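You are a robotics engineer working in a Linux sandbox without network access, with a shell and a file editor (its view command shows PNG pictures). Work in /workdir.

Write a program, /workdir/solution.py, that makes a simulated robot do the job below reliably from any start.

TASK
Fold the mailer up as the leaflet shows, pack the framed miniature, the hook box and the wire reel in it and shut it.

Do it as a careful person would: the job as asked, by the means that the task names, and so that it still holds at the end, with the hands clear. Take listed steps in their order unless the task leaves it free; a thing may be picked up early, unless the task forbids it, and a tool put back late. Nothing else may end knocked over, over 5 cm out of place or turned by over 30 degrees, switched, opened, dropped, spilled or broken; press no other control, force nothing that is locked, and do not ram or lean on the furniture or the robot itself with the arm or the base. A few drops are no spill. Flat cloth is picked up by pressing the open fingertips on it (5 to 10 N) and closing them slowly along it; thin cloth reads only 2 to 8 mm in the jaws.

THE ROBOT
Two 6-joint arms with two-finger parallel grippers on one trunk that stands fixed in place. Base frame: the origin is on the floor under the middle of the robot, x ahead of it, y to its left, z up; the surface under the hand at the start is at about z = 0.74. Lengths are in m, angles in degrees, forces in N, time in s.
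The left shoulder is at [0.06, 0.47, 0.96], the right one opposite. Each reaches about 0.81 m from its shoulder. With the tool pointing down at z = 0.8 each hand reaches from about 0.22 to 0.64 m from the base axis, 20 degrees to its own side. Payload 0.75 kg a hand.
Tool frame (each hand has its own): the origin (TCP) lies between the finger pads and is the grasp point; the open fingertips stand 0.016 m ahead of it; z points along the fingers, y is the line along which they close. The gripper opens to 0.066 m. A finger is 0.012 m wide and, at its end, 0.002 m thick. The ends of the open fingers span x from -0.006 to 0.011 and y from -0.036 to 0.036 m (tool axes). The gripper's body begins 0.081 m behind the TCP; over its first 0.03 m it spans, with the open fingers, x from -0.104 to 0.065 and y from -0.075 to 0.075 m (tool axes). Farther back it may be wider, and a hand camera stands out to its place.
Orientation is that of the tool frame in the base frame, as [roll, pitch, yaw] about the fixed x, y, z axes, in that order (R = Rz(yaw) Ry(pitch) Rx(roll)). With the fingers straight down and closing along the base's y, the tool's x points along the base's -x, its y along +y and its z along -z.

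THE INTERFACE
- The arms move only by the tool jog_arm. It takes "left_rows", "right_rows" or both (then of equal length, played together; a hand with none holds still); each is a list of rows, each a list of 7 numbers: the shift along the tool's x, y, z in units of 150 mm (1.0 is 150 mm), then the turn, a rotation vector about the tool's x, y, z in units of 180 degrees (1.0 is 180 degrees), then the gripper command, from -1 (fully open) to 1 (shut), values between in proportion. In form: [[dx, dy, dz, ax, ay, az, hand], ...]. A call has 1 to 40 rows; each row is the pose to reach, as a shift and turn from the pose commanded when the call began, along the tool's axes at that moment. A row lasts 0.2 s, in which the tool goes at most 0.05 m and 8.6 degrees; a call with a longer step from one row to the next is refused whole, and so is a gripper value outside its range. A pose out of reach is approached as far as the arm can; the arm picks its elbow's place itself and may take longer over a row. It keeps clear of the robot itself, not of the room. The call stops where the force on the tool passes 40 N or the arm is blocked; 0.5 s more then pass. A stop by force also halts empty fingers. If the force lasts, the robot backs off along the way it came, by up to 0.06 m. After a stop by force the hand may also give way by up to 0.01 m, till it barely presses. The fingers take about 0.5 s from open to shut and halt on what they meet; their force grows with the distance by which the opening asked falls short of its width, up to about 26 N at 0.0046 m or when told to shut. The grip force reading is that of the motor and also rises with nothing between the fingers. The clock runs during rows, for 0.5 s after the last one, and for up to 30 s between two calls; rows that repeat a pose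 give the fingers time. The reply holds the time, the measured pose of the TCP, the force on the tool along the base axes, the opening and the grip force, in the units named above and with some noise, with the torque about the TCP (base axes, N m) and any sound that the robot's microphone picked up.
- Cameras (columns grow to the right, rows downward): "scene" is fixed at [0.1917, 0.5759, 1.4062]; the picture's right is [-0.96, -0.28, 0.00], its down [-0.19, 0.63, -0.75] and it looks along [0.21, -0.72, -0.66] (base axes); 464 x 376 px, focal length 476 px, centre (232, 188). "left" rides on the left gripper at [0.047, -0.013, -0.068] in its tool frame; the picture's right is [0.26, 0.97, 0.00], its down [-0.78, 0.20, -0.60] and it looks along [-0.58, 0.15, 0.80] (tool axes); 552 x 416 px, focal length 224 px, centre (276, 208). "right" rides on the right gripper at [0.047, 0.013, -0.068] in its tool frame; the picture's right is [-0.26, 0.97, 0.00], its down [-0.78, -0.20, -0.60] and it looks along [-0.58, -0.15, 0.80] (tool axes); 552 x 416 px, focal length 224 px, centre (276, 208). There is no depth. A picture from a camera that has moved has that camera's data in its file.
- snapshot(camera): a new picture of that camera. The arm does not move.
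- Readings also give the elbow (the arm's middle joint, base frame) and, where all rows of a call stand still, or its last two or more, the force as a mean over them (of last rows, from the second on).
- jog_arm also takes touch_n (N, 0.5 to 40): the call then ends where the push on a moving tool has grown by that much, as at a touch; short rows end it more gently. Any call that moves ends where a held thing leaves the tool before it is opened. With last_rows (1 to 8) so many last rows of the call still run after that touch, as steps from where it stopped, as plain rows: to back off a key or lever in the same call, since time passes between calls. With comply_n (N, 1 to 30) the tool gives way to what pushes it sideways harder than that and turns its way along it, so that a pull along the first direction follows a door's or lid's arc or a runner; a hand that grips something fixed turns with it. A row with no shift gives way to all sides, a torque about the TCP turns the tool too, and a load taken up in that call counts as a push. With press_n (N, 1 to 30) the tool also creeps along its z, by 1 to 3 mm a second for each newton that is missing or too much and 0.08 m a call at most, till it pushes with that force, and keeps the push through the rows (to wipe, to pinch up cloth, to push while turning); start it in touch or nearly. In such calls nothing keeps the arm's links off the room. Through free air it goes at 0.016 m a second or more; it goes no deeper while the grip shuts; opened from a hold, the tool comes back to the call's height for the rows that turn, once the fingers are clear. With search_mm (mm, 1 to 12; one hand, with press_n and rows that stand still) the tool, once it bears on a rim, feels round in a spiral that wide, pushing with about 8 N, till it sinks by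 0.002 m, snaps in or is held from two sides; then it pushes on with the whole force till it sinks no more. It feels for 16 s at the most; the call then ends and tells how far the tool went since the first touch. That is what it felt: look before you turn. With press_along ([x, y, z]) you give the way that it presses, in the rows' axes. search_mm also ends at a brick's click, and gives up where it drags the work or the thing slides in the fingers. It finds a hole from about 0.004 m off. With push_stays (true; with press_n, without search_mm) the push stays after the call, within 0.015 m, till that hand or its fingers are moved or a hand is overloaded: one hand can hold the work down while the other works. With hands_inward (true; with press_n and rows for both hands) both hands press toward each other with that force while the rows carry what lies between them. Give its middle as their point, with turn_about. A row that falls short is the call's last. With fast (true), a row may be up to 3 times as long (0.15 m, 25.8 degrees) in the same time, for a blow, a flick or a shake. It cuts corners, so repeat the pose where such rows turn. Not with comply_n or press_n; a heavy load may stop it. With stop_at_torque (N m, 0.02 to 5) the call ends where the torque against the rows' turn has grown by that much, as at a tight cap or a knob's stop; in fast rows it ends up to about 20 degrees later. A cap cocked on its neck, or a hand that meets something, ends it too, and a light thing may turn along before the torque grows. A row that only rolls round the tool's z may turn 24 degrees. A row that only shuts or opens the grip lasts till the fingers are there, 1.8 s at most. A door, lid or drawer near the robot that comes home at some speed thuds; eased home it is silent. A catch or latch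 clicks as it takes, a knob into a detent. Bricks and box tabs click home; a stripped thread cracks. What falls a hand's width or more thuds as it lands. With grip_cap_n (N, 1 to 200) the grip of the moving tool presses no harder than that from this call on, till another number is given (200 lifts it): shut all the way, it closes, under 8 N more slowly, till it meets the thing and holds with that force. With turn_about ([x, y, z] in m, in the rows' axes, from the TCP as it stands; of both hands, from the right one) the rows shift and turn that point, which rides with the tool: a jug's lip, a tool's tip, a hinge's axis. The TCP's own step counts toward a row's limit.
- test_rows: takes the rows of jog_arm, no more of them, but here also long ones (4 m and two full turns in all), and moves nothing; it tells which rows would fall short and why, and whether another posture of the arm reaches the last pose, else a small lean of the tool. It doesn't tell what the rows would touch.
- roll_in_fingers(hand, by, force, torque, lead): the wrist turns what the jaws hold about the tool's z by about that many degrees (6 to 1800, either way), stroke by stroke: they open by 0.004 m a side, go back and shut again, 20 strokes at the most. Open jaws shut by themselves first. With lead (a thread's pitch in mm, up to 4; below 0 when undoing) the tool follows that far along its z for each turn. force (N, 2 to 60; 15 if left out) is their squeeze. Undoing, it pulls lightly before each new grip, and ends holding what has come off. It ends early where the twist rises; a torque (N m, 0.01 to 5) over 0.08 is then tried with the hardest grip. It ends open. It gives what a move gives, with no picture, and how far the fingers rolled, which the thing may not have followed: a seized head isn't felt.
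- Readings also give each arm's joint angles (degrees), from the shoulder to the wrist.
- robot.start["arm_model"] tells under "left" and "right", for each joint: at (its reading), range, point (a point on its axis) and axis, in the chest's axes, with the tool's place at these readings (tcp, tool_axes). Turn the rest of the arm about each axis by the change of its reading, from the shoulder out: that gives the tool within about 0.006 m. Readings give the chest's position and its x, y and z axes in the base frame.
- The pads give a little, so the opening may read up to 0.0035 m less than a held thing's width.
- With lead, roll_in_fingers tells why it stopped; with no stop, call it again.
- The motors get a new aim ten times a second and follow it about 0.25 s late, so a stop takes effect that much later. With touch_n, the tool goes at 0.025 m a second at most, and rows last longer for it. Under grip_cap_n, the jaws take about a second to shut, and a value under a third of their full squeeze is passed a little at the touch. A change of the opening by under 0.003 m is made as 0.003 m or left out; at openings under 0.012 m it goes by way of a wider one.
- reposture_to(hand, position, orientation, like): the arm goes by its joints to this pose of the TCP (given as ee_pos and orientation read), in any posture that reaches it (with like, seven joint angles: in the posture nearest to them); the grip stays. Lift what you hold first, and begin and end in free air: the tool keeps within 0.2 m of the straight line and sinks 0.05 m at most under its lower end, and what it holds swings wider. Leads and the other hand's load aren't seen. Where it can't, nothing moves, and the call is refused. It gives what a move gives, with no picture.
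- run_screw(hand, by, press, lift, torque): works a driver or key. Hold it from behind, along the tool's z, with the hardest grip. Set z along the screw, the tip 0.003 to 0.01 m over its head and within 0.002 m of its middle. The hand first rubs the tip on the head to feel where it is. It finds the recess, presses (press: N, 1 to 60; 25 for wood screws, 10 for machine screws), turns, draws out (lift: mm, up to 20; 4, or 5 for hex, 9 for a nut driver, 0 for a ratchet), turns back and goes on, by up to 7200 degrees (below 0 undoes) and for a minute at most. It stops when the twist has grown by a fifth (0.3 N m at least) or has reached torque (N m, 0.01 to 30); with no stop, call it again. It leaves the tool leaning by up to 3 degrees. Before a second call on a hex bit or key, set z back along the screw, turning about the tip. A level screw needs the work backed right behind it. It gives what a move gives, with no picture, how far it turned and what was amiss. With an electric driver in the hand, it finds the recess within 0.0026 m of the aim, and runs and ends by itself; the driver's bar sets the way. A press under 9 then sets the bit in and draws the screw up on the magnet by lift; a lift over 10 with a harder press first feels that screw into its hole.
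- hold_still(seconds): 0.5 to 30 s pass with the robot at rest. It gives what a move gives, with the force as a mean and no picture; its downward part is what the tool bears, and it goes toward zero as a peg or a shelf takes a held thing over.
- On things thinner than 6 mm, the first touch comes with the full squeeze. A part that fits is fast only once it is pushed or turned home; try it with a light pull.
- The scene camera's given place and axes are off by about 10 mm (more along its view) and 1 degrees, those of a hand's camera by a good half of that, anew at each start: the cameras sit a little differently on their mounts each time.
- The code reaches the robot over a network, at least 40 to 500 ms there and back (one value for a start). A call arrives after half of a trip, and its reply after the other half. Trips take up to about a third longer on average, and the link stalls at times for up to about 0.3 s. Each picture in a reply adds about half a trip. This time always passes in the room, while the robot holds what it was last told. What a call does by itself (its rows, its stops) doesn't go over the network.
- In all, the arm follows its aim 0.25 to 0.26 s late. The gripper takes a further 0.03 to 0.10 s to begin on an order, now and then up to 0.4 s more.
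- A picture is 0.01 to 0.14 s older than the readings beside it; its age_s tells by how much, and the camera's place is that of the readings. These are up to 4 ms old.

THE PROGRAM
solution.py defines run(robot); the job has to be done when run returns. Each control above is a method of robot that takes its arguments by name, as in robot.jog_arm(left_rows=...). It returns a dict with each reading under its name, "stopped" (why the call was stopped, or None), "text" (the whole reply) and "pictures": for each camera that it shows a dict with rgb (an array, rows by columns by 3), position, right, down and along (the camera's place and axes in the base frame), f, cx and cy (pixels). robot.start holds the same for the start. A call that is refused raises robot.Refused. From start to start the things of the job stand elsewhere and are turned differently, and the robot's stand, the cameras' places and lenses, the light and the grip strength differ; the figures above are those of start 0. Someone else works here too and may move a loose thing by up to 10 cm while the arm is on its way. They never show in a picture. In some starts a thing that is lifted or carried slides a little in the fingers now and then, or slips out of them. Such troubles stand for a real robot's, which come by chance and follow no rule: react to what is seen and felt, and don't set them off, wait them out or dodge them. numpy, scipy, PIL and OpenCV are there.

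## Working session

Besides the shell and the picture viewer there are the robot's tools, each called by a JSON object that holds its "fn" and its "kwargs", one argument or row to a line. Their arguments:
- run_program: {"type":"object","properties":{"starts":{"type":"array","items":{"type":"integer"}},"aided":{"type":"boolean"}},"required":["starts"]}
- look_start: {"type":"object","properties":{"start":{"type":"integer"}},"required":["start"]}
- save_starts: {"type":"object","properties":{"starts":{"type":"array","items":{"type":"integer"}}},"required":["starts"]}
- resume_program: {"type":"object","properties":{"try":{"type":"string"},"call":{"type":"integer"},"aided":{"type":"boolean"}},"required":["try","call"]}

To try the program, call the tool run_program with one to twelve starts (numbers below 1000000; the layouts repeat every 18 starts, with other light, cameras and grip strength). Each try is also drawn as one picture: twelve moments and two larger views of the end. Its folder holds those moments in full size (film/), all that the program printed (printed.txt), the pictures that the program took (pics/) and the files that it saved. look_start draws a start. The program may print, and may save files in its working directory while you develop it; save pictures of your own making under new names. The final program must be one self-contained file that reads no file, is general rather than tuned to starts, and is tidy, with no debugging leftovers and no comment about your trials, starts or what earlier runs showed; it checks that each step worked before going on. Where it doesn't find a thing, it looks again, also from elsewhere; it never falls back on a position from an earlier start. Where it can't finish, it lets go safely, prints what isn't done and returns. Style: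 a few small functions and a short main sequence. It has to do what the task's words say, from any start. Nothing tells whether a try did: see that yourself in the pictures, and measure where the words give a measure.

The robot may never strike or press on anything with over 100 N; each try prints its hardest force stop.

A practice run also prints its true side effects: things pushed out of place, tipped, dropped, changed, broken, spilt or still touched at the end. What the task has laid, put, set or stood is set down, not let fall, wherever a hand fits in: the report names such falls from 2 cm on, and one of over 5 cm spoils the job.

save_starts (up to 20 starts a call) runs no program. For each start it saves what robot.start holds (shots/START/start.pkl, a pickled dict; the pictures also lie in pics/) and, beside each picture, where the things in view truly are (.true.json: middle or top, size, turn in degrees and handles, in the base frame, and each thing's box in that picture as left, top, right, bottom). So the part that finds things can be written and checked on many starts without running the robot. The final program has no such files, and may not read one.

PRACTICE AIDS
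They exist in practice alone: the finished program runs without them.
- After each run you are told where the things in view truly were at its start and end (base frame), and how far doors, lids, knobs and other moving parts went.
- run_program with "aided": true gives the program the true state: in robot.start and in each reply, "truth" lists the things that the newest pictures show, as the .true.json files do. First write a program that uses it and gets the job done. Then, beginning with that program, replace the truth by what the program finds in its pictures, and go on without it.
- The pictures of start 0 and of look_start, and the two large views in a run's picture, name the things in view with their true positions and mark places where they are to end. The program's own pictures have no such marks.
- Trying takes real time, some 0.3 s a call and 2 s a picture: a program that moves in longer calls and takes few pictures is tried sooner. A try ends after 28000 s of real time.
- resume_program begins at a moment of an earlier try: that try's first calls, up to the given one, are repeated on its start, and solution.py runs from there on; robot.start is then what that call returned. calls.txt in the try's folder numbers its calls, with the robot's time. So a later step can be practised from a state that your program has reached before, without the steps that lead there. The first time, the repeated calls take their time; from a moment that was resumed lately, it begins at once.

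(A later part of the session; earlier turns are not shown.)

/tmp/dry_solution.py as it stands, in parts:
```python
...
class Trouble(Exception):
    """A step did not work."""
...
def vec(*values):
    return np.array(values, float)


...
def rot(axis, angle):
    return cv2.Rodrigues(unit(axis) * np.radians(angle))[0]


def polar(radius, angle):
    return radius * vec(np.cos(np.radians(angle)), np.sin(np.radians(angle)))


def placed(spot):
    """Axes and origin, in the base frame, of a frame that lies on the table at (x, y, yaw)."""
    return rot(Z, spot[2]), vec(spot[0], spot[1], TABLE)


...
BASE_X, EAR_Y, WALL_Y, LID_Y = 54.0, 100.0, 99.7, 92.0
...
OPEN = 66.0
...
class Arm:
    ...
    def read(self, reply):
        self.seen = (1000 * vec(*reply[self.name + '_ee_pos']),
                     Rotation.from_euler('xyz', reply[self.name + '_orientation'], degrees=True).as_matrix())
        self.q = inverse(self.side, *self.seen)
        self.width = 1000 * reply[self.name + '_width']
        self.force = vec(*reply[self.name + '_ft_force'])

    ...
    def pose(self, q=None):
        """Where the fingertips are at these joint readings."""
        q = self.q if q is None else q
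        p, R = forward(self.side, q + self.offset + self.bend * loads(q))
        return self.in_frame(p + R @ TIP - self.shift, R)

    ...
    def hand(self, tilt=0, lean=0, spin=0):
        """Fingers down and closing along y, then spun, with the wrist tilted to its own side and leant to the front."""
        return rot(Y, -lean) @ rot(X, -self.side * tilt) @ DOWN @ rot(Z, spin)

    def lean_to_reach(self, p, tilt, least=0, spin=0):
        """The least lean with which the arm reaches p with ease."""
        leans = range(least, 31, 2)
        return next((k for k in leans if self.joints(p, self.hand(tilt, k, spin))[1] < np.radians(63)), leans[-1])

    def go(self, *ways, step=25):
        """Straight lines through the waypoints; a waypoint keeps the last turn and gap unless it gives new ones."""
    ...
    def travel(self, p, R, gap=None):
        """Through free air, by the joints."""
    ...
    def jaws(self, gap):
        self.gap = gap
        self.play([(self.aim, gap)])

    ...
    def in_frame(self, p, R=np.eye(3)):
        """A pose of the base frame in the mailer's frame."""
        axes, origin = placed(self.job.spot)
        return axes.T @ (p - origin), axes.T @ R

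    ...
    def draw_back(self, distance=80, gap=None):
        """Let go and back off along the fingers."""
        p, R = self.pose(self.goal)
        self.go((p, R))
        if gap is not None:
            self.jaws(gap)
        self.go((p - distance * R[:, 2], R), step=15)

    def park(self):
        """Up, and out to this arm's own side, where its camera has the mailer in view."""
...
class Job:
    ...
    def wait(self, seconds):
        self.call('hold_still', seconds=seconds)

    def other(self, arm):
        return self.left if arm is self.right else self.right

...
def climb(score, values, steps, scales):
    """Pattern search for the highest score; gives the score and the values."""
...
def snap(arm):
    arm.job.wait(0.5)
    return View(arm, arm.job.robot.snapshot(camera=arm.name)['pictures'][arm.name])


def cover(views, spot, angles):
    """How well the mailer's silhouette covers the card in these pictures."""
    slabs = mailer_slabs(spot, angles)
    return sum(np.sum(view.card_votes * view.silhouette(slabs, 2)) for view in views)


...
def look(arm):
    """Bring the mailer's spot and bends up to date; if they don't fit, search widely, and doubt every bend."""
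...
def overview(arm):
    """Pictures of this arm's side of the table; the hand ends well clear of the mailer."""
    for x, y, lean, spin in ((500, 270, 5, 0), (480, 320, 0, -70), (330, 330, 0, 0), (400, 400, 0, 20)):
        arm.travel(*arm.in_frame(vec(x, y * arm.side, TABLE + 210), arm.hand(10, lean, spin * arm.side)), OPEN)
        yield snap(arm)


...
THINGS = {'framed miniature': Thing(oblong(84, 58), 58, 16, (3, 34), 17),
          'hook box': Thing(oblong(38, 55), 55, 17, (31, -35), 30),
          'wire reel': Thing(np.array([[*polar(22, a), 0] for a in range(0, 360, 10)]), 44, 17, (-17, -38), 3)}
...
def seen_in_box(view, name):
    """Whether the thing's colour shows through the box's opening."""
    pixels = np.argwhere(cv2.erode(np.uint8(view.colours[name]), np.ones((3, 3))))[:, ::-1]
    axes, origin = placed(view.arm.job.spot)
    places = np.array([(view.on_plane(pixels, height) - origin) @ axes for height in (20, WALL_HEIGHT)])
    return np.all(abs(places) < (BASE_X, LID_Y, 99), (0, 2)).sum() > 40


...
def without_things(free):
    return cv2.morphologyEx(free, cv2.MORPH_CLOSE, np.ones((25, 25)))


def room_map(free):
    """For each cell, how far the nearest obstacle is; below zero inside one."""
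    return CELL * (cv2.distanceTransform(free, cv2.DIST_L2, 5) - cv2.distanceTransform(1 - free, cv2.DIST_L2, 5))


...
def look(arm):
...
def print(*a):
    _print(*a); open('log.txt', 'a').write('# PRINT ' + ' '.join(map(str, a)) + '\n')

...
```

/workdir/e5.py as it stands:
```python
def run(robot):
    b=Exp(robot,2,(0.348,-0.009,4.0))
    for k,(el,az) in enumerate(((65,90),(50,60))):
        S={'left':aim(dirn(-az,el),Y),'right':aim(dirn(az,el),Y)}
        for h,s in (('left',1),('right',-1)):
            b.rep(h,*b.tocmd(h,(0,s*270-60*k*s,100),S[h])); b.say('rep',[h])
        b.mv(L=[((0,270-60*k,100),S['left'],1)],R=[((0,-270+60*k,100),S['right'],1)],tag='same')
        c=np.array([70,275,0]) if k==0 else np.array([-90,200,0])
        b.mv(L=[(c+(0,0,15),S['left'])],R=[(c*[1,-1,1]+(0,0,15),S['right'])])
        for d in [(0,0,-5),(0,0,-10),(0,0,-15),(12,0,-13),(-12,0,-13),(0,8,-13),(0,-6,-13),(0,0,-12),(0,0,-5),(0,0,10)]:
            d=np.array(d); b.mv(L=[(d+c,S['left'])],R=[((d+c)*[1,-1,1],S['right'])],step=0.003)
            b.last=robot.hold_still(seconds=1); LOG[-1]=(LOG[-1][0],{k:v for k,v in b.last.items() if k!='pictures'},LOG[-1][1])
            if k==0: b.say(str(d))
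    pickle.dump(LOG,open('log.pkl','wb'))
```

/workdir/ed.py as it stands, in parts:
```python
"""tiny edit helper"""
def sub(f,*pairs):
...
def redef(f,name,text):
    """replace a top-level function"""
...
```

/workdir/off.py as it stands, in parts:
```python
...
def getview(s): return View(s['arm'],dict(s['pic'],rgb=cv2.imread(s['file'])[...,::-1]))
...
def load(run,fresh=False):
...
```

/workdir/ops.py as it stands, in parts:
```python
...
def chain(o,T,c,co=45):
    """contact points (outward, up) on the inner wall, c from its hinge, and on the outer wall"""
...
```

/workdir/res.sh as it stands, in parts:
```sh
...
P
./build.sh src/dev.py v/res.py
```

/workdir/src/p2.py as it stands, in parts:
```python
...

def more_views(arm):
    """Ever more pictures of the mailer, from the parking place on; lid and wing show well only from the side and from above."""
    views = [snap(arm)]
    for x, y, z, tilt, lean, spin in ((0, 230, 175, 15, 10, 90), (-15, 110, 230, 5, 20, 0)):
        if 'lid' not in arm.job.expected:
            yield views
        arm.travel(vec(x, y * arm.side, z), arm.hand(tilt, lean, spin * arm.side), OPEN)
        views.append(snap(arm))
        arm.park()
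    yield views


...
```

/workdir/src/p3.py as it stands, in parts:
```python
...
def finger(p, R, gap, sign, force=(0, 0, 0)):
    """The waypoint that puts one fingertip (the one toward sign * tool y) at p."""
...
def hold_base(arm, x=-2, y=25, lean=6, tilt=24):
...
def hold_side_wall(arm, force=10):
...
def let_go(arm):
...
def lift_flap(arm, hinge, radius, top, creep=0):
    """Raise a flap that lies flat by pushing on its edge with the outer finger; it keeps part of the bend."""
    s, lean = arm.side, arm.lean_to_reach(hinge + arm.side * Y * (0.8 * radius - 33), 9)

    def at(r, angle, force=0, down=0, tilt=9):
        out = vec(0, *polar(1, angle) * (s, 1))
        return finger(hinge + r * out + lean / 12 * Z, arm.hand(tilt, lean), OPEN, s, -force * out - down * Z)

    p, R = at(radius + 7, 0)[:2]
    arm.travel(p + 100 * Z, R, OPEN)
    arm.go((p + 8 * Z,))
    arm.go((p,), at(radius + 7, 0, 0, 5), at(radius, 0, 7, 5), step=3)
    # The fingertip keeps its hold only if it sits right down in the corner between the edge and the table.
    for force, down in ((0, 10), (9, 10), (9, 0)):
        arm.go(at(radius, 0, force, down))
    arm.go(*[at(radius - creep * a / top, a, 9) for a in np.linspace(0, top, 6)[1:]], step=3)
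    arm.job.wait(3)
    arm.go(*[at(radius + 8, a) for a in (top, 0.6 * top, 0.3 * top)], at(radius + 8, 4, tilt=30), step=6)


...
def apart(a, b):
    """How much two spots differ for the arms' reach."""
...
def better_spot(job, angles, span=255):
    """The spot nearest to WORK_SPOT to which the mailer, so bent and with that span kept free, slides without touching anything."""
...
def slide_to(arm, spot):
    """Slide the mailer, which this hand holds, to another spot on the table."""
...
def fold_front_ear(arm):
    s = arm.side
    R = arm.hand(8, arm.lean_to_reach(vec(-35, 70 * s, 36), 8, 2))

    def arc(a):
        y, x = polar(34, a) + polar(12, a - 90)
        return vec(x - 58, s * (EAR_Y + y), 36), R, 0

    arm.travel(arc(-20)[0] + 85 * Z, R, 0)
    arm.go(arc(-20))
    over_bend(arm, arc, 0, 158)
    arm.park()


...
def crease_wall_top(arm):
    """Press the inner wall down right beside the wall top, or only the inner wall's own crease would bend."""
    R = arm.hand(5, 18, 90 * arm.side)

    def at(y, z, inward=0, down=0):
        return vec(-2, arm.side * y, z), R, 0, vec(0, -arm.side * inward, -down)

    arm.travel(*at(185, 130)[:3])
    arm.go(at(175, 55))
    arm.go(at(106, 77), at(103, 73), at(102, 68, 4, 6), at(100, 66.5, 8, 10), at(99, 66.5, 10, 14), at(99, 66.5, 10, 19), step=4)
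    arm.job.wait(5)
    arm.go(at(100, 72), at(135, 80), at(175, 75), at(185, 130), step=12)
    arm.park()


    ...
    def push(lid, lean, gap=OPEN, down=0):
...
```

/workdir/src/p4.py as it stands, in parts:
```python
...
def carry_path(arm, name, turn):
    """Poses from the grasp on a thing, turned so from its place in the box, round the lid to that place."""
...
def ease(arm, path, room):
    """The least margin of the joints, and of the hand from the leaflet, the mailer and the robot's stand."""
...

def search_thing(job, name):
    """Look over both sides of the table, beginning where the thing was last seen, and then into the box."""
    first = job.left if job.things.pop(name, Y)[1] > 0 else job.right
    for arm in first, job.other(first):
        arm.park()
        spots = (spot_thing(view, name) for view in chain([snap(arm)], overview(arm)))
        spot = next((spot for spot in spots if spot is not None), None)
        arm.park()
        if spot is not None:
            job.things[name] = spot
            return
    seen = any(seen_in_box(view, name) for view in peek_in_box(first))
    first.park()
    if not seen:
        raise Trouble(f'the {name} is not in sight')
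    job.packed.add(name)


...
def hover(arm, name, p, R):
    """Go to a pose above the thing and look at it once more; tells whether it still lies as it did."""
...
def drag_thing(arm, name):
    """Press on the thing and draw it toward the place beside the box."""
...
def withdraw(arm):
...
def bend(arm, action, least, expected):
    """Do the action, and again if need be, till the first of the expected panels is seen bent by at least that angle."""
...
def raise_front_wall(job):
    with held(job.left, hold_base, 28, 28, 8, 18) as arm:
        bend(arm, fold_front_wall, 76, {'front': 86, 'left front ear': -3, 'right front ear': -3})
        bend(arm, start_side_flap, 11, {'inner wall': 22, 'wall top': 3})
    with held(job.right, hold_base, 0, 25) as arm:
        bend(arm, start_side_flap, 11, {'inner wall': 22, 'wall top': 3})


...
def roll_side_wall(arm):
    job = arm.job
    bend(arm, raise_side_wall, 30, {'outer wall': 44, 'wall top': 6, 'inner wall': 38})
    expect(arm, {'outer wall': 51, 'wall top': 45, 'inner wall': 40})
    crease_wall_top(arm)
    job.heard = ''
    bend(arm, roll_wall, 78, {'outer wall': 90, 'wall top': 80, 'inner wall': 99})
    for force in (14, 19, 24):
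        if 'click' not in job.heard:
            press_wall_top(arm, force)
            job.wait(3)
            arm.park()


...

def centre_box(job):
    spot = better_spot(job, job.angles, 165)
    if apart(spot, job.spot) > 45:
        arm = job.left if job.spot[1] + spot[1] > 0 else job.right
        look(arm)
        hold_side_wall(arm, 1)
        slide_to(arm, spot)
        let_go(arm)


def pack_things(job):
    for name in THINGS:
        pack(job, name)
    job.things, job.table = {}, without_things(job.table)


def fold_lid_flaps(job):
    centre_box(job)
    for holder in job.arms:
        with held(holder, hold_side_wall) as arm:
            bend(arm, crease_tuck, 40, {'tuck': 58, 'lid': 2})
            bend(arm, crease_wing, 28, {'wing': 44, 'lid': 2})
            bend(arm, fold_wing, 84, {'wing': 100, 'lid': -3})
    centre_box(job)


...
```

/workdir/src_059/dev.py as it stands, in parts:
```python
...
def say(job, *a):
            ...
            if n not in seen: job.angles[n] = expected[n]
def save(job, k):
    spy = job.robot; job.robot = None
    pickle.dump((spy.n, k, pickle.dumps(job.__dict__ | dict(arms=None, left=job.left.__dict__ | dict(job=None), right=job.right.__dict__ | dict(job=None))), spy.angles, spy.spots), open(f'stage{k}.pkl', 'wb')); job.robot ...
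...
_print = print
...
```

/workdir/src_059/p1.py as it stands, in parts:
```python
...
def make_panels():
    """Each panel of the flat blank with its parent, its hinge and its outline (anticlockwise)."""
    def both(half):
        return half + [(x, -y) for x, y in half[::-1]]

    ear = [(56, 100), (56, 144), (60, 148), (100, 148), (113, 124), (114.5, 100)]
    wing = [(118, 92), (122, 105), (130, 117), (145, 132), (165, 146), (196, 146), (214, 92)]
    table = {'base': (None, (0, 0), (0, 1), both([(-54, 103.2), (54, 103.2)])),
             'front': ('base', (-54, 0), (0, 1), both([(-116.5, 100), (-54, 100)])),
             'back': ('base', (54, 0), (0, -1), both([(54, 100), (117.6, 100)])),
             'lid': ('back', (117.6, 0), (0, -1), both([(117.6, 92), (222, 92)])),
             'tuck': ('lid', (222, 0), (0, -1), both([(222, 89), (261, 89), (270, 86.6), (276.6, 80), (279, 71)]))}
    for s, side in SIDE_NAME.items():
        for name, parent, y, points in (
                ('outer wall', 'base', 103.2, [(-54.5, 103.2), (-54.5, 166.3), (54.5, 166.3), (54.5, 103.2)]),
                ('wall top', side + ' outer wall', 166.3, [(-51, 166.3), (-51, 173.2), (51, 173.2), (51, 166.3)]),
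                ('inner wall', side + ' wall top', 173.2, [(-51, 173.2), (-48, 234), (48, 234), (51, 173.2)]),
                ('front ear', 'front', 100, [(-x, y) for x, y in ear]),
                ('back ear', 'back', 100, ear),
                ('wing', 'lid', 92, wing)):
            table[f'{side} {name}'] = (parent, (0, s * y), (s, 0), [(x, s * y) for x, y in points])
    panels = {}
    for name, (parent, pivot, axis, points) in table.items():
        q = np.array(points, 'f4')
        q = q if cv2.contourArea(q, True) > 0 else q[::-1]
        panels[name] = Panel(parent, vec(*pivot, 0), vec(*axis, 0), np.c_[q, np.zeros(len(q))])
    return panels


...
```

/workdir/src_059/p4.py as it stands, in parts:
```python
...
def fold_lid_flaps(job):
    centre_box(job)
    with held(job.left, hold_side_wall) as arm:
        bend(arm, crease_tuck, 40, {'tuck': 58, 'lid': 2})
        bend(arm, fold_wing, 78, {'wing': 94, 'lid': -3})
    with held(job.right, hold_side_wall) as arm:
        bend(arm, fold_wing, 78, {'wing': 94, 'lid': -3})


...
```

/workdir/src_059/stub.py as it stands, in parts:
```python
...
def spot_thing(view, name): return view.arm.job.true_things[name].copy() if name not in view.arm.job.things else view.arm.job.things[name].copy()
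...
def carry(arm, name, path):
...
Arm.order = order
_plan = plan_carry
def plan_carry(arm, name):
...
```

```bash
cd /workdir; export OMP_NUM_THREADS=1; grep -n -B12 -A22 "front 81/33" runs/064_start36/log.txt | grep "look\|snap\|PRINT\|=====" | cut -c1-150; cat v/e5.py; grep -B12 "Rw 83/102" runs/064_start3/log.txt | grep snap | head -3
```

```text
259-286 t599 look/more_views/snap 
260-287 t605 look/more_views/travel R[1,-230,174] e[1,0,-1] F[-3,-1,0] w66 
261-289 t606 look/more_views/snap 
264:# look err [-5.7  1.3  0.1] front 81/33 Lbe 69/94 WRONG
265-293 t616 look/more_views/snap 
266:# look err [-5.7 -0.8 -0.3] front 81/33 Lbe 69/94 WRONG
270-298 t626 look/more_views/snap 
271-299 t631 look/more_views/travel R[1,-230,175] e[1,0,0] F[-3,-1,0] w66 
272-301 t632 look/more_views/snap 
275-# look err [0.9 0.4 0.1] Lbe 69/94 
288-317 t671 look/more_views/snap 
exec(open('/workdir/off.py').read())
ims=[]
for a in sys.argv[1:]:
    r,n=a.split(':'); job,S=load(r if '_' in r else '059_start'+r); ns=list(map(int,n.split(','))); ss=[s for s in S if s['n'] in ns]; V=[getview(s) for s in ss]; s=ss[0]; job.spot=s['belief'][0]
    spot,ang,sup=fit_mailer(V,s['belief'][0],s['belief'][1],s['expected']); sl=mailer_slabs(spot,ang)
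    print(a,{tiny(k):(round(ang[k]),round(ss[-1]['angles'].get(k,0)),round(s['belief'][1][k])) for k in s['expected']},sup)
    for v in V: ims.append(label(overlay(v,sl,v.find_edges(sl,3),1),a))
sheet(ims,4,sc=.8)
714 t1651 look/more_views/snap 
717 t1657 look/more_views/snap 
722 t1667 look/more_views/snap 
```

```bash
cd /workdir; export OMP_NUM_THREADS=1; sed -n 246,290p runs/064_start36/log.txt | cut -c1-150; python3 v/e5.py 064_start36:286,289 064_start36:293 064_start36:317 064_start3:714,717,722
```

```text
272 t563 start_front_wall/steer_back_wall/go R[-23,-102,124] e[2,-2,-4] F[3,5,-5] w2 front=63 back=26 M[-27,-1,1,50,63]
273 t569 bend/start_front_wall/wait L[-97,27,3] e[-2,2,0] F[1,1,22] w0 R[-24,-102,124] e[1,-2,-3] F[4,5,-5] w2 
274 t573 start_front_wall/steer_back_wall/go R[31,-102,91] e[-1,-2,-2] F[-4,-5,0] w2 front=33 back=31 M[-6,-2,1,31,33]
275 t575 start_front_wall/draw_back/go L[-96,23,6] e[-1,-2,3] F[0,-1,-1] w0 
276 t578 start_front_wall/draw_back/go L[-100,55,108] e[0,2,-2] F[3,-5,-2] w0 
277 t579 start_front_wall/park/go L[-99,54,130] e[2,1,0] F[0,-1,-4] w0 
278 t584 start_front_wall/park/travel L[-55,200,175] e[0,0,0] F[3,-3,1] w66 
279 t588 start_front_wall/steer_back_wall/go R[67,-101,33] e[-1,-1,-3] F[-7,-5,0] w2 back=33 M[4,-2,1,3,1]
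280 t589 let_go/draw_back/go R[67,-101,33] e[0,-1,-3] F[-7,-5,1] w2 
281 t591 let_go/draw_back/jaws R[68,-100,34] e[0,0,-2] F[-7,-6,0] w34 M[13,-2,1,31,32]
282 t593 let_go/draw_back/go R[84,-99,101] e[0,1,-3] F[-7,-7,0] w34 
283 t595 let_go/park/go R[84,-100,127] e[0,0,-3] F[1,0,-2] w34 
284 t598 let_go/park/travel R[-54,-201,175] e[1,-1,0] F[2,3,-1] w66 
286 t599 look/more_views/snap 
287 t605 look/more_views/travel R[1,-230,174] e[1,0,-1] F[-3,-1,0] w66 
289 t606 look/more_views/snap 
290 t608 more_views/park/go R[1,-230,175] e[1,0,0] F[-3,-1,0] w66 
291 t613 more_views/park/travel R[-54,-200,174] e[1,0,0] F[4,1,0] w66 
# look err [-5.7  1.3  0.1] front 81/33 Lbe 69/94 WRONG
293 t616 look/more_views/snap 
# look err [-5.7 -0.8 -0.3] front 81/33 Lbe 69/94 WRONG
294 t619 hold_base/press/travel L[-21,45,125] e[1,0,0] F[-1,3,1] w0 
295 t622 hold_base/press/go L[-22,44,15] e[0,-1,0] F[0,4,3] w0 M[-1,0,1,2,0]
296 t624 hold_base/press/go L[-22,43,4] e[0,-2,1] F[0,-2,17] w0 
298 t626 look/more_views/snap 
299 t631 look/more_views/travel R[1,-230,175] e[1,0,0] F[-3,-1,0] w66 
301 t632 look/more_views/snap 
302 t634 more_views/park/go R[2,-230,175] e[2,0,0] F[-2,-1,0] w66 
303 t639 more_views/park/travel R[-54,-200,174] e[1,0,-1] F[4,2,0] w66 
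# look err [0.9 0.4 0.1] Lbe 69/94 
304 t643 take_back_ear/pinch/travel R[84,-100,101] e[-1,0,-3] F[-9,-7,0] w37 
305 t646 take_back_ear/pinch/go R[68,-100,33] e[0,0,-2] F[1,0,2] w37 
306 t647 take_back_ear/pinch/jaws R[67,-101,31] e[-2,0,-5] F[-3,-4,2] w10 
307 t648 take_back_ear/pinch/jaws R[67,-100,31] e[-2,0,-5] F[1,1,2] w2 
308 t652 bend_back_wall/steer_back_wall/go R[29,-102,27] e[-1,-2,-3] F[2,2,-1] w2 back=92 M[0,-1,-1,1,0]
309 t658 bend/bend_back_wall/wait L[-21,43,4] e[-2,-2,1] F[0,-2,20] w0 R[29,-102,27] e[-1,-2,-3] F[1,1,1] w2 
310 t661 bend_back_wall/steer_back_wall/go R[51,-103,34] e[-3,-3,-5] F[-6,-6,0] w2 back=52
311 t662 let_go/draw_back/go R[51,-103,34] e[-3,-2,-5] F[-6,-6,-1] w2 
312 t663 let_go/draw_back/jaws R[53,-101,37] e[-1,-1,-2] F[-4,-4,1] w34 back=47
313 t666 let_go/draw_back/go R[45,-99,107] e[0,1,-1] F[0,0,-4] w34 
314 t667 let_go/park/go R[44,-99,129] e[-1,1,-1] F[-1,0,-3] w34 
315 t670 let_go/park/travel R[-54,-200,174] e[1,0,0] F[4,3,0] w66 
317 t671 look/more_views/snap 
# look err [ 0.7 -0.5  0.1] Lbe 69/94 
318 t676 let_go/park/go L[-21,43,130] e[-3,-2,0] F[0,-1,-3] w0 
064_start36:286,289 {'front': (78, 33, 0)} 85
064_start36:293 {} 140
064_start36:317 {'back': (46, 47, 31)} 118
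064_start3:714,717,722 {'Rw': (83, 102, 83), 'lid': (2, 2, 2)} 526
```

View /workdir/v/a.png

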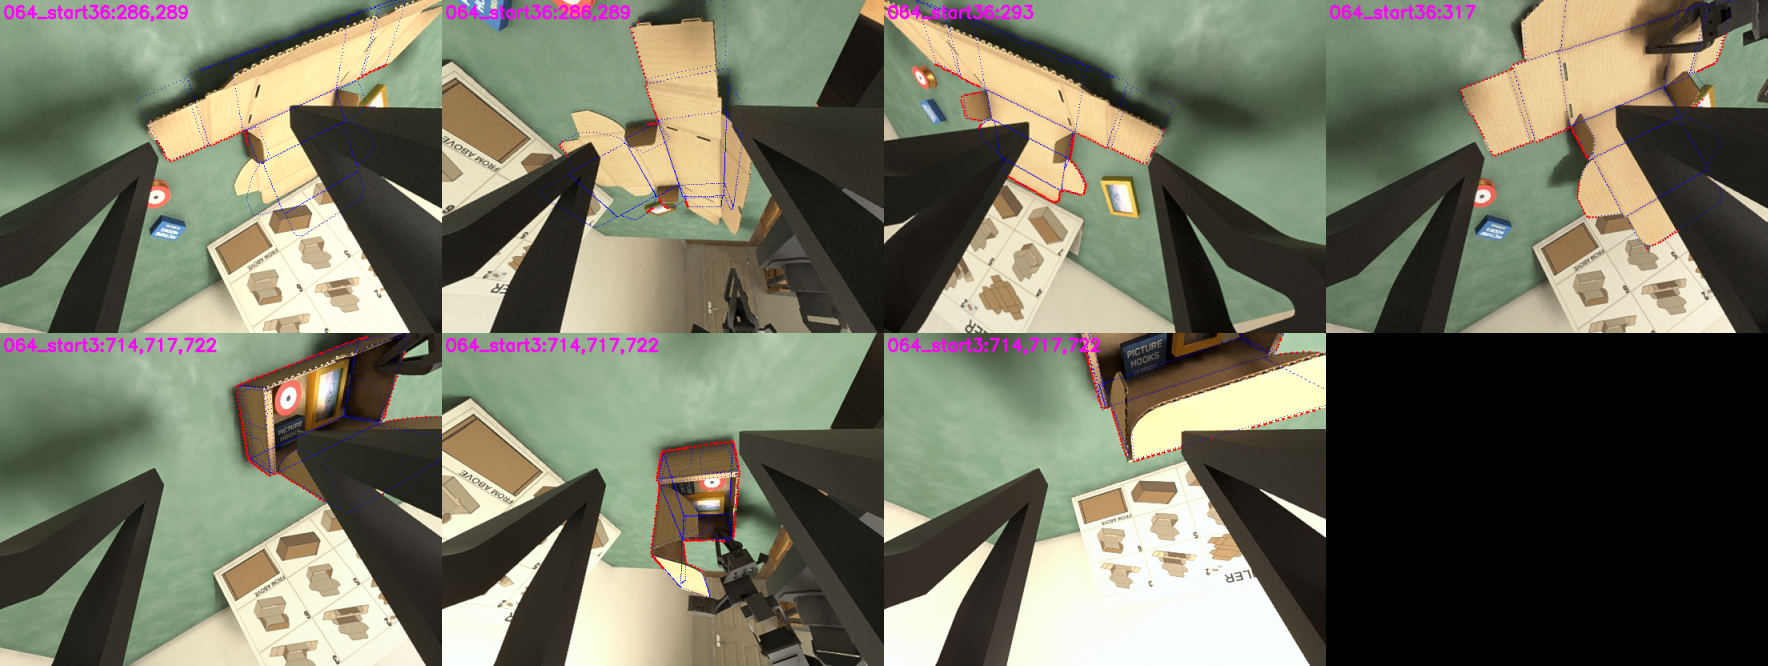

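```bash
cd /workdir; for r in runs/064_start* runs/059_start*; do echo "${r#runs/} $(sed -n '/===== 3/,/===== 5/p' $r/log.txt | grep -v '^#' | grep -o 'back=[0-9]*\|front=[0-9]*\|M\[[-0-9]*,[-0-9]*,[-0-9]*,[0-9]*,[1-9][0-9]\]' | sed 's/back=/b/; s/front=/f/; s/M\[.*,/T/' | tr '\n' ' ')"; done; cat clr2.py | head -60; cat dry.py
```

```text
064_start11 b69 b38 b33 f62 b26 T63] f32 b31 T33] T33] b32 b91 b50 b46 f140 f142 f84 
064_start13 b71 b40 b34 b31 f55 T59] b35 f30 T30] T30] b92 b52 b47 f139 f143 f84 
064_start14 b66 b35 b32 f62 b25 T62] f32 b31 T32] T32] b92 b52 b47 f140 f143 f84 
064_start15 b69 b38 b34 f61 b28 T62] f31 b32 T32] T32] b92 b52 b47 f140 f141 f124 f83 b45 
064_start17 b70 b39 b34 b28 f56 T61] b32 f32 T32] T32] b34 b92 b52 b47 f138 f140 f114 f82 
064_start2 b70 b39 b34 b28 f61 T62] b33 f32 T32] T32] b92 b52 b47 f140 f143 f84 
064_start3 b70 b39 b34 f60 b29 T61] f31 b34 T31] T31] b92 b52 b47 f140 f142 f124 f84 b46 
064_start36 b69 b38 b34 f63 b26 T63] f33 b31 T33] b33 T32] b92 b52 b47 f140 f122 f83 
064_start4 b67 b36 b33 f62 b25 T63] f32 b30 T33] T33] b32 b87 b46 b44 f140 f144 f84 
064_start45 b56 b26 b20 f62 T62] b25 f31 T32] b86 b45 b43 f140 f142 f83 
064_start6 b70 b39 b34 f61 b28 T62] f31 b33 T32] T32] b92 b52 b47 f140 f143 f84 
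064_start8 b66 b35 b32 b26 f61 T61] b30 f31 T32] T32] b91 b51 b46 f140 f143 f84 
059_start0 b69 b38 b33 b27 f61 T61] b33 f30 T31] b92 b52 b47 f140 f142 f83 
059_start1 b70 b39 b34 f56 b31 T59] f30 b34 T31] T31] b92 b52 b47 f140 f143 f124 f84 
059_start10 b68 b37 b33 f61 b27 T61] f32 b32 T32] T32] b92 b52 b47 f140 f142 f122 f83 b46 
059_start11 b69 b38 b34 f58 b29 T60] f30 b33 T31] T31] b91 b51 b46 f140 f143 f84 
059_start12 b71 b40 b34 f58 b30 T60] f30 b35 T30] T30] b92 b53 b47 f139 f141 f122 f83 
059_start14 b65 b34 b32 f58 b27 T60] f30 b31 T31] T31] T31] b92 b52 b47 f139 f142 f118 f83 
059_start16 b69 b38 b34 b28 f58 T61] b32 f31 T32] T32] b92 b51 b47 f140 f141 f83 
059_start17 b70 b39 b34 b28 f52 T60] b31 f32 T32] f30 T31] b33 b92 f28 b52 b47 f138 f141 f82 
059_start3 
059_start4 b68 b37 b33 f62 b26 T63] f33 b30 T33] T33] b32 b88 b48 b45 f141 f144 f84 
059_start5 b65 b33 b31 b24 f62 T63] b29 f32 T32] T32] b92 b52 b47 f140 f142 f83 
059_start7 b64 b33 b31 b24 f62 T62] b30 f31 T31] T31] b91 b51 b46 f140 f142 f122 f120 f83 
"""clearance of the hand's parts along a dry-run trace"""
exec(open('/workdir/off.py').read())
from scipy.spatial import cKDTree
from functools import lru_cache
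def loft(secs,st=4.):
    P=[]
    for (d0,*a),(d1,*b) in zip(secs,secs[1:]):
        for t in np.linspace(0,1,int(np.ceil((d1-d0)/st))+1):
            x0,x1,y0,y1=np.array(a)*(1-t)+np.array(b)*t; d=d0+(d1-d0)*t
            xs=np.linspace(x0,x1,int(abs(x1-x0)/st)+2); ys=np.linspace(y0,y1,int(abs(y1-y0)/st)+2)
            for i,x in enumerate(xs):
                for j,y in enumerate(ys):
                    if t in (0,1) or i in (0,len(xs)-1) or j in (0,len(ys)-1): P.append((x,y,16-d))
    return np.array(P)
@lru_cache(None)
def handpts(side,w):
    H={}; w=w/2
    for n,s in (('f+',1),('f-',-1)):
        P=loft([(0,-2,8,w,w+2),(30,-15,19,w+1,w+19),(58,-28,29,w+4,w+29),(65,-23,23,w+4,w+29),(85,-23,23,w+6,w+30)],4.)*[1,s,1]
        H['tip'+n[1]]=P[P[:,2]>0]; H[n]=P[P[:,2]<=0]
    c=-13*side
    H['rail']=loft([(85,-25,25,-76,76),(109,-25,25,-76,76)],6.); H['cam']=loft([(82,40,68,c-11,c+11),(105,25,68,c-11,c+11)],5.)
    H['motor']=loft([(109,-43,20,-22,22),(150,-43,20,-24,24),(235,-40,35,-38,38)],8.); H['brk']=loft([(112,-104,-43,-22,22),(152,-104,-43,-22,22)],7.)
    return H
def cloud(side,q,gap,spot):
    p,R=forward(side,q); A,o=placed(spot); H={n:(P@R.T+p-o)@A for n,P in handpts(side,round(gap)).items()}
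    pts,ax,_=links(q); sh=vec(60,470*side,960); el,wr=pts[2]+sh,pts[3]+sh; a=unit(el-wr); u=unit(np.cross(a,Z+.01)); v=np.cross(a,u)
    H['fore']=(np.array([wr+(el-wr)*t+33*(np.cos(f)*u+np.sin(f)*v) for t in np.linspace(0,1,20) for f in np.linspace(0,6.28,12)])-o)@A
    return H
def pdist(P,name,F):
    R,t=F[name]; L=(P-t)@R; Q=PANELS[name].outline[:,:2]; E=np.roll(Q,-1,0)-Q
    D=L[:,None,:2]-Q; s=np.clip((D*E).sum(2)/(E*E).sum(1),0,1); de=np.linalg.norm(D-s[...,None]*E,axis=2).min(1)
    ins=((E[:,0]*D[...,1]-E[:,1]*D[...,0])>=0).all(1)
    return np.hypot(np.where(ins,0,de),np.maximum(abs(L[:,2])-1.5,0))
def clear(H,ang,skip=(),other=None,tips=False):
    F=panel_frames(ang); out=[]
    for n,P in H.items():
        if n[:3]=='tip' and not tips: continue
        if n[:3]!='tip' and n[0]!='f' or n=='fore': out.append((P[:,2].min(),n,'table'))
        for m in PANELS:
            if m not in skip: out.append((pdist(P,m,F).min(),n,m))
    if other is not None:
        for k,Q in other.items():
            T=cKDTree(Q)
            for n,P in H.items(): out.append((T.query(P[::2],distance_upper_bound=60)[0].min(),n,'other '+k))
    return sorted(out)
def show(o,k=3): return '; '.join(f'{a}-{b} {d:.0f}' for d,a,b in o[:k])
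def drawing(Hs,ang,sc=1.1,views=((0,1),(1,2),(0,2)),size=(480,420)):
    F=panel_frames(ang); T=[]
    for a,b in views:
        im=np.full((*size,3),255,'u1'); f=lambda P:np.int32(np.c_[size[1]/2+P[:,a]*sc*(-1 if a==1 else 1),(size[0]/2 if b==1 else size[0]-20)-P[:,b]*sc])
        for H,c in zip(Hs,((200,120,0),(0,0,220),(0,150,0),(150,0,150))):
            for P in H.values(): cv2.polylines(im,[cv2.convexHull(f(P))],True,c,1,cv2.LINE_AA)
        for n,(R,t) in F.items(): cv2.polylines(im,[f(PANELS[n].outline@R.T+t)],True,(0,0,0),1,cv2.LINE_AA)
        T.append(im)
    return np.hstack(T)
if __name__=='__main__':
    T=pickle.load(open(f'/tmp/fk/trace{sys.argv[1]}.pkl','rb')); last=None; acc={}
    def flush():
        o=sorted((d,*k) for k,d in acc.items() if d<(25 if k[1].startswith("other") else 14))
"""dry run over layouts: python3 dry.py 0 1 2"""
import sys,os,subprocess,numpy as np,pickle
sys.path.insert(0,'/workdir'); import fake
src=''.join(open(f'/workdir/src/{f}.py').read() for f in ('p1','p2','p3','p4','dev','stub'))
open('/tmp/dry_solution.py','w').write(src)
os.makedirs('/tmp/fk',exist_ok=True); os.chdir('/tmp/fk')
for n in map(int,sys.argv[1:]):
    G=fake.load('/tmp/dry_solution.py'); r=fake.Fake(n,G); G['run'](r); W={}; P={}
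    for side,q,gap,who,*_ in G['TRACE']:
        m=G['joint_room'](q)
        if m<W.get((who,side),(3,))[0]: W[who,side]=m,np.degrees(q).round().astype(int).tolist()
        p,R=G['forward'](side,q); c=p+np.array([[65,0,-82],[-104,0,-112],[-104,0,-152],[0,76,-85],[0,-76,-85],[0,0,-235],[0,0,16]])@R.T
        m=np.max((c[:,::2]-(165,838)),1).min()
        if m<P.get((who,side),12): P[who,side]=m
    print(n,'clock',round(r.clock),*[f'\n   J {k[0]} {k[1]} {v[0]:.0f} {v[1]}' for k,v in W.items()],*[f'\n   P {k[0]} {k[1]} {v:.0f}' for k,v in P.items()])
    pickle.dump(G['TRACE'],open(f'/tmp/fk/trace{n}.pkl','wb'))
```

```bash
cd /workdir; export OMP_NUM_THREADS=1; cp -r src src_064; python3 - <<'E'
from ed import *
sub('p1', "table = {'base': (None, (0, 0), (0, 1),", "table = {'base': (None, (54, 0), (0, 1),")
sub('p2', '''def more_views(arm):
    """Ever more pictures of the mailer, from the parking place on; lid and wing show well only from the side and from above."""
    views = [snap(arm)]
''', '''def lies_on_lid(view):
    """Whether the half-folded blank has rocked over backward."""
    job = view.arm.job
    angles = job.angles | job.expected

    def score(base):
        return climb(lambda spot: cover([view], spot, angles | {'base': base}), job.spot, vec(2, 2, 1), (4, 2, 1))[0]

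    return 15 < angles['back'] < 60 and not job.other(view.arm).push.any() and score(angles['back']) > score(0)


def more_views(arm):
    """Ever more pictures of the mailer, from the parking place on; lid and wing show well only from the side and from above."""
    views = [snap(arm)]
    if lies_on_lid(views[0]):
        hold_base(arm, -10, 165)
        let_go(arm)
        views = [snap(arm)]
''')
E
cat > v/e9.py <<'E'
exec(open('/workdir/off.py').read())
for r in sys.argv[1:]:
    job,S=load(r); o=[]; prev=None
    for s in S:
        if 'more_views' not in s['who']: continue
        first = prev is None or s['n']-prev>3; prev=s['n']
        ang=s['belief'][1]|s['expected']
        if not first or not 15<ang['back']<60: continue
        v=getview(s); job.spot=s['belief'][0]
        if abs(s['arm'].in_frame(v.eye)[0][1])<150: continue
        sc=[climb(lambda spot: cover([v], spot, ang | {'base': b}), job.spot, vec(2, 2, 1), (4, 2, 1))[0] for b in (0,ang['back'])]
        o.append(f"{s['n']}:{sc[1]/sc[0]:.2f}"+('T' if s['spots']['mailer'][4]>15 else ''))
    print(r,*o,flush=True)
E
(python3 v/e9.py 064_start36 064_start4 064_start8 064_start45 064_start14 064_start3 > v/o1.txt 2>&1 &  python3 v/e9.py 064_start2 064_start6 064_start11 064_start13 064_start15 064_start17 > v/o2.txt 2>&1; wait); cat v/o1.txt v/o2.txt; grep -h "left the tool" runs/06[0-9]_*/log.txt runs/05[89]_*/log.txt | awk '{print $3}' | sort | uniq -c
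```

```text
064_start36 248:0.81 262:0.72 286:1.35T 317:0.55 321:0.57 326:0.64 337:0.54 352:0.64 356:0.66 361:0.67 374:0.64 378:0.67 385:0.69 394:0.69 401:0.70 408:0.67 417:0.68 425:0.70
064_start4 187:0.79 225:0.76 232:0.78 246:0.56 250:0.60 255:0.54 264:0.64 280:0.64 293:0.57 297:0.59 302:0.64 315:0.52 319:0.55 326:0.66 335:0.71 342:0.69 349:0.67 358:0.64 366:0.69 461:0.66 545:1.44T
064_start8 187:0.76 225:0.74 232:0.73 246:0.56 250:0.58 255:0.63 264:0.49 279:0.54 283:0.61 288:0.67 301:0.64 305:0.69 320:0.71 335:0.71
064_start45 187:0.82 201:0.73 225:0.80 232:0.78 246:0.60 250:0.66 255:0.68 269:0.67 284:0.69 288:0.74 293:0.71 306:0.66 310:0.69 317:0.72 326:0.74 335:0.73 342:0.75 349:0.72 358:0.70 366:0.75
064_start14 242:0.85 261:0.78 285:0.75 292:0.73 306:0.55 310:0.61 315:0.54 324:0.63 339:0.53 343:0.62 348:0.64 361:0.57 365:0.64 372:0.68 381:0.68 388:0.68 395:0.56 404:0.68 413:0.68 421:0.66
064_start3 187:0.78 225:0.75 232:0.72 246:0.58 250:0.55 255:0.42 271:0.65 286:0.65 299:0.65 303:0.67 308:0.65 321:0.56 334:0.53 348:0.71 358:0.69 365:0.65 370:0.52 383:0.65 387:0.67 394:0.69 403:0.69 412:0.69 421:0.68 428:0.71 435:0.68 444:0.68 452:0.68
064_start2 204:0.78 218:0.74 242:0.74 249:0.73 263:0.55 267:0.56 272:0.54 281:0.51 296:0.50 300:0.63 305:0.54 318:0.56 322:0.69 329:0.69 338:0.69 345:0.68 352:0.70 361:0.70 369:0.68
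064_start6 187:0.79 201:0.76 225:0.74 232:0.75 246:0.55 250:0.57 255:0.50 264:0.57 279:0.48 283:0.48 288:0.68 301:0.52 305:0.67 312:0.66 321:0.67 330:0.68 337:0.65 344:0.57 353:0.70 361:0.65
064_start11 188:0.78 202:0.79 226:0.74 233:0.75 247:0.56 251:0.59 256:0.52 265:0.62 280:0.51 284:0.62 289:0.70 302:0.52 306:0.71 313:0.69 322:0.70 329:0.68 336:0.70 345:0.71 353:0.67
064_start13 204:0.80 218:0.79 242:0.73 249:0.74 263:0.56 267:0.56 272:0.64 281:0.64 296:0.62 300:0.59 305:0.64 318:0.51 322:0.66 329:0.69 338:0.69 345:0.69 352:0.67 361:0.68 369:0.67
064_start15 204:0.80 242:0.76 249:0.74 263:0.59 267:0.58 272:0.55 288:0.49 303:0.52 307:0.64 312:0.70 326:0.60 339:0.71 352:0.71 362:0.75 369:0.65 374:0.72 387:0.72 400:0.60 404:0.75 411:0.68 420:0.69 427:0.69 434:0.65 443:0.66 451:0.67
064_start17 187:0.80 225:0.75 232:0.74 246:0.60 250:0.63 255:0.59 266:0.67 281:0.68 285:0.62 290:0.66 303:0.51 307:0.69 314:0.70 323:0.69 330:0.73 337:0.65 346:0.67 354:0.70
     19 bend/roll_wall/go
      8 bend/roll_wall/jaws
     11 fold_front_wall/over_bend/go
      6 roll_side_wall/roll_wall/go
      1 roll_side_walls/roll_wall/go
```

```bash
cd /workdir; export OMP_NUM_THREADS=1; python3 - <<'E'
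from ed import *
# lift_flap: reach of the last waypoint
sub('p3', '''    s, lean = arm.side, arm.lean_to_reach(hinge + arm.side * Y * (0.8 * radius - 33), 9)

    def at(r, angle, force=0, down=0, tilt=9):
        out = vec(0, *polar(1, angle) * (s, 1))
        return finger(hinge + r * out + lean / 12 * Z, arm.hand(tilt, lean), OPEN, s, -force * out - down * Z)
''', '''    s = arm.side

    def at(r, angle, force=0, down=0, tilt=9):
        out, lean = vec(0, *polar(1, angle) * (s, 1)), arm.lean_to_reach(hinge + s * Y * (0.8 * radius - 33), tilt)
        return finger(hinge + r * out + lean / 12 * Z, arm.hand(tilt, lean), OPEN, s, -force * out - down * Z)
''')
sub('p3', '''at(102, 68, 4, 6), at(100, 66.5, 8, 10), at(99, 66.5, 10, 14), at(99, 66.5, 10, 19), step=4)
    arm.job.wait(5)''', '''at(102, 68, 4, 6), at(100, 66.5, 7, 11), at(99, 66.5, 9, 17), at(99, 66.5, 10, 25), step=4)
    arm.job.wait(6)''')
redef('p3', 'roll_wall', '''
def astride(arm, y, z, down=0, rock=0):
    """A waypoint with a finger on either side of this arm's side wall."""
    return vec(-2, arm.side * y, z), rot(X, arm.side * rock) @ arm.hand(0, 24), None, -down * Z


def rock_wall(arm):
    """Pinch the double wall high up and rock the hand inward, so that its pads shear the tabs home."""
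    arm.go(astride(arm, 98, 48), step=4)
    arm.jaws(4)
    arm.go(astride(arm, WALL_Y, 48, 9), *[astride(arm, WALL_Y + a / 8, 48, 9 + a / 2, a) for a in (4, 8, 12, 16)], step=2)
    arm.job.wait(2)
    arm.go(astride(arm, WALL_Y + 2, arm.pose()[0][2], 0, 16))


def stroke_wall(arm):
    """Pinch the double wall low down and stroke the tabs home; this suits a stiff wall top better."""
    for down in (14, 20, 24):
        if 'click' not in arm.job.heard:
            arm.jaws(15)
            arm.go(astride(arm, 99, 28), step=4)
            arm.jaws(8)
            arm.go(astride(arm, WALL_Y, 28), astride(arm, WALL_Y, 20, down), step=2)
            arm.job.wait(2)
            arm.go(astride(arm, WALL_Y, arm.pose()[0][2]))


def roll_wall(arm, finish):
    """Roll the inner wall over between the jaws."""
    def outer(y, z, gap, tilt, lean=24):
        return finger(vec(-2, arm.side * y, z), arm.hand(tilt, lean), gap, arm.side)

    lean = arm.lean_to_reach(vec(-2, 170 * arm.side, 60), 20, 12)
    arm.travel(*outer(240, 110, OPEN, 20, lean)[:3])
    arm.go(outer(235, 46, OPEN, 20, lean))
    arm.go(outer(177, 54, OPEN, 20, max(lean, 16)), outer(137, 50, OPEN, 20, 23), outer(120, 50, 56, 20), outer(104, 51, 46, 20),
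           outer(104, 43, 40, 14), outer(104, 32, 36, 6), outer(105, 20, 34, 0), step=6)
    for gap, y, z in ((25, 91, 21), (15, 95, 24)):
        arm.go(astride(arm, y, z), step=4)
        arm.jaws(gap)
    finish(arm)
    arm.draw_back(70, 50)
    arm.park()
''')
sub('p4', '''    job.heard = ''
    bend(arm, roll_wall, 78, {''', '''    job.heard, finishes = '', [stroke_wall, stroke_wall, rock_wall]
    bend(arm, lambda arm: roll_wall(arm, finishes.pop()), 78, {''')
sub('p4', '''        bend(arm, fold_front_wall, 76, {'front': 86, 'left front ear': -3, 'right front ear': -3})
''', '''        bend(arm, fold_front_wall, 76, {'front': 86, 'left front ear': -3, 'right front ear': -3})
        job.angles['front'] = min(job.angles['front'], 86)  # seen edge-on, the wall may seem to lean inward
''')
sub('p4', "bend(arm, fold_wing, 84,", "bend(arm, fold_wing, 78,")

redef('p4', 'plan_carry', '''
def grasp_turns(job, name):
    """The turns from its place in the box at which the hand can take the thing."""
    if len(THINGS[name].outline) > 4:
        return np.arange(-360, 360, 20)
    return (job.things[name][2] - job.spot[2]) % 180 + np.arange(-360, 181, 180)


def best_turn(arm, name):
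    """The turn with the easiest path, or None where the thing lies out of reach."""
    room = room_map(without_things(arm.job.table))
    margins = {turn: ease(arm, carry_path(arm, name, turn), room) for turn in grasp_turns(arm.job, name)}
    turn = max(margins, key=lambda turn: min(margins[turn], 10) - abs(turn) / 100)
    return turn if margins[turn] > 2 else None
''')
redef('p4', 'search_thing', '''
def search_table(job, name):
    """Look over both sides of the table, beginning where the thing was last seen; tells whether it lies there."""
    for arm in job.arms if job.things.pop(name, Y)[1] > 0 else job.arms[::-1]:
        arm.park()
        spots = (spot_thing(view, name) for view in chain([snap(arm)], overview(arm)))
        spot = next((spot for spot in spots if spot is not None), None)
        arm.park()
        if spot is not None:
            job.things[name] = spot
            return True
    return False


def things_in_box(arm):
    look(arm)
    views = []
    for y in (60, -20):
        arm.travel(vec(-25, y * arm.side, 140), arm.hand(0, 20), OPEN)
        views.append(snap(arm))
    arm.park()
    return {name for name in THINGS for view in views if seen_in_box(view, name)}


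def search_thing(job, name):
    if not search_table(job, name):
        if not any(name in things_in_box(arm) for arm in job.arms):
            raise Trouble(f'the {name} is not in sight')
        job.packed.add(name)
''')
redef('p4', 'peek_in_box', '')
redef('p4', 'pack', '''
def fetch(arm, name):
    """Put the thing into the box, or else bring that nearer: draw it within reach, or see where it has gone."""
    job, turn = arm.job, best_turn(arm, name)
    if turn is None:
        return drag_thing(arm, name)
    p, R = carry_path(arm, name, turn)[0]
    if hover(arm, name, p + 80 * Z, R):
        turns = grasp_turns(job, name)
        carry(arm, name, carry_path(arm, name, turns[abs(turns - turn).argmin()]))
        job.packed.add(name)
        del job.things[name]


def pack(job, name):
    for _ in range(8):
        if name not in job.things and name not in job.packed:
            search_thing(job, name)
        if name in job.packed:
            return
        arm = job.left if job.left.in_frame(placed(job.things[name])[1])[0][1] > 0 else job.right
        look(arm)
        if centre_box(job):
            continue
        try:
            fetch(arm, name)
            withdraw(arm)
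        except Trouble as trouble:
            print(trouble)
            arm.draw_back(70, OPEN)
            withdraw(arm)
            job.packed.discard(name)
            search_thing(job, name)
    raise Trouble(f'the {name} cannot be picked up')
''')
redef('p4', 'centre_box', '''
def centre_box(job):
    """Slide the box to a better spot if there is one; tells whether it did."""
    spot = better_spot(job, job.angles, 165)
    if apart(spot, job.spot) < 45:
        return False
    arm = job.left if job.spot[1] + spot[1] > 0 else job.right
    look(arm)
    hold_side_wall(arm, 1)
    slide_to(arm, spot)
    let_go(arm)
    return True
''')
redef('p4', 'pack_things', '''
def pack_things(job):
    for name in THINGS:
        pack(job, name)
    for name in THINGS.keys() - things_in_box(job.left):
        if search_table(job, name):
            job.packed.remove(name)
            raise Trouble(f'the {name} lies outside the box')
    job.table = without_things(job.table)
''')
E
cat src/stub.py; python3 dry.py 0 14 2>&1 | tail -30
```

```text
# ---- dry-run stubs
def survey(job):
    T = {t['name']: t for t in job.robot.start['truth']}
    sp = lambda t, add=0: vec(t['centre'][0] * 1000, t['centre'][1] * 1000, t['yaw'] + add)
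    job.spot = sp(T['mailer'], 90); job.robot.note(job.robot.start)
    job.true_things = {n: sp(t, 90 * (k == 'hook box')) for k in THINGS for n, t in T.items() if n == k}
    job.things = dict(job.true_things)
    free = np.ones((200, 350), 'u1'); leaf = [t for n, t in T.items() if 'leaflet' in n]
    x0 = (leaf[0]['centre'][0] * 1000 - 40) if leaf else 640
    free[int((x0 - 100) / 4):] = 0
    for n, s in job.things.items():
        cv2.fillConvexPoly(free, np.int32((thing_slabs(n, s)[0][0][:, :2] - MAP_CORNER) / CELL)[:, ::-1], 0)
    job.table = free
    for arm in job.arms: arm.park()
STEPS['look the table over'] = survey
def spot_thing(view, name): return view.arm.job.true_things[name].copy() if name not in view.arm.job.things else view.arm.job.things[name].copy()
_pinch, _carry = pinch, carry
def pinch(arm, p, R, thickness, force=0):
    arm.job.robot.r.least = (thickness - 1) / 1000; _pinch(arm, p, R, thickness, force)
_press = press
def press(arm, *a):
    _press(arm, *a); arm.width = 0
def carry(arm, name, path):
    arm.job.robot.r.least = (THINGS[name].width - 1) / 1000; _carry(arm, name, path); arm.job.robot.r.least = .002
_play = Arm.play
TRACE = []
def play(arm, rows):
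    f, who = sys._getframe(1), []
    while f:
        if f.f_code.co_name not in ('take_back_ear', 'go', 'travel', 'jaws', 'pinch', '_pinch', 'press', 'attempt', 'run', '<module>', '__enter__', '__exit__', 'held', 'bend', '<lambda>'): who.append(f.f_code.co_name)
        f = f.f_back
    for q, gap in rows: TRACE.append((arm.side, q, gap, '/'.join(who[:3][::-1]), arm.job.spot.copy(), dict(arm.job.angles), dict(arm.job.expected), arm.job.other(arm).aim, arm.job.other(arm).gap))
    _play(arm, rows)
Arm.play = play
GIVE = 0 * GIVE
_order = Arm.order
def order(arm, q):
    arm.way = np.zeros(6); return _order(arm, q)
Arm.order = order
_plan = plan_carry
def plan_carry(arm, name):
    p = _plan(arm, name)
    if p is None: _print('   no plan', name, arm.job.things[name])
    return p
Traceback (most recent call last):
  File "/workdir/dry.py", line 8, in <module>
    G=fake.load('/tmp/dry_solution.py'); r=fake.Fake(n,G); G['run'](r); W={}; P={}
  File "/workdir/fake.py", line 40, in load
    G={'__name__':'solution'}; exec(compile(open(f).read(),f,'exec'),G); return G
                               ~~~~^^^^^^^^^^^^^^^^^^^^^^^^^^^^^^^^^^^^
  File "/tmp/dry_solution.py", line 1748, in <module>
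    _plan = plan_carry
            ^^^^^^^^^^
NameError: name 'plan_carry' is not defined
```

```bash
cd /workdir; export OMP_NUM_THREADS=1; python3 - <<'E'
s=open('src/stub.py').read()
s=s[:s.index('_plan = plan_carry')]+'''_plan = best_turn
def best_turn(arm, name):
    p = _plan(arm, name)
    if p is None: _print('   no plan', name, arm.job.things[name])
    return p
def seen_in_box(view, name): return True
'''
open('src/stub.py','w').write(s)
s=open('src/dev.py').read()
s=s.replace("def save(job, k):","""real_in_box = things_in_box
def things_in_box(arm):
    found = real_in_box(arm); say(arm.job, 'in box', sorted(found)); return found
real_tipped = lies_on_lid
def lies_on_lid(view):
    r = real_tipped(view)
    if r: print('TIPPED')
    return r
def save(job, k):""")
open('src/dev.py','w').write(s)
E
(python3 dry.py 0 14 > v/o1.txt 2>&1 & python3 dry.py 16 5 > v/o2.txt 2>&1; wait); tail -n 30 v/o1.txt v/o2.txt; python3 clr2.py 0 things_in_box 2>&1 | tail; grep -n "things_in_box" src/p4.py
```

```text
==> v/o1.txt <==
0 clock 1226
   no plan framed miniature [705. 265.  75.]
   no plan framed miniature [631.2 278.2  75. ]
14 clock 1297 
   J fold_back_ears/fold_back_ear/over_bend -1 -1 [65, 18, 130, -64, 18, -176] 
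   P fold_back_ears/fold_back_ear/lift_flap -1 -15 
   P fold_back_ears/fold_back_ear -1 -17 
   P fold_back_ears/fold_back_ear/over_bend -1 1 
   P start_walls/bend_back_wall/steer_back_wall -1 -2

==> v/o2.txt <==
   no plan hook box [ 519. -293.  201.]
   no plan hook box [ 453.4 -329.3  201. ]
16 clock 1264
5 clock 1223
66:def things_in_box(arm):
78:        if not any(name in things_in_box(arm) for arm in job.arms):
339:    for name in THINGS.keys() - things_in_box(job.left):
```

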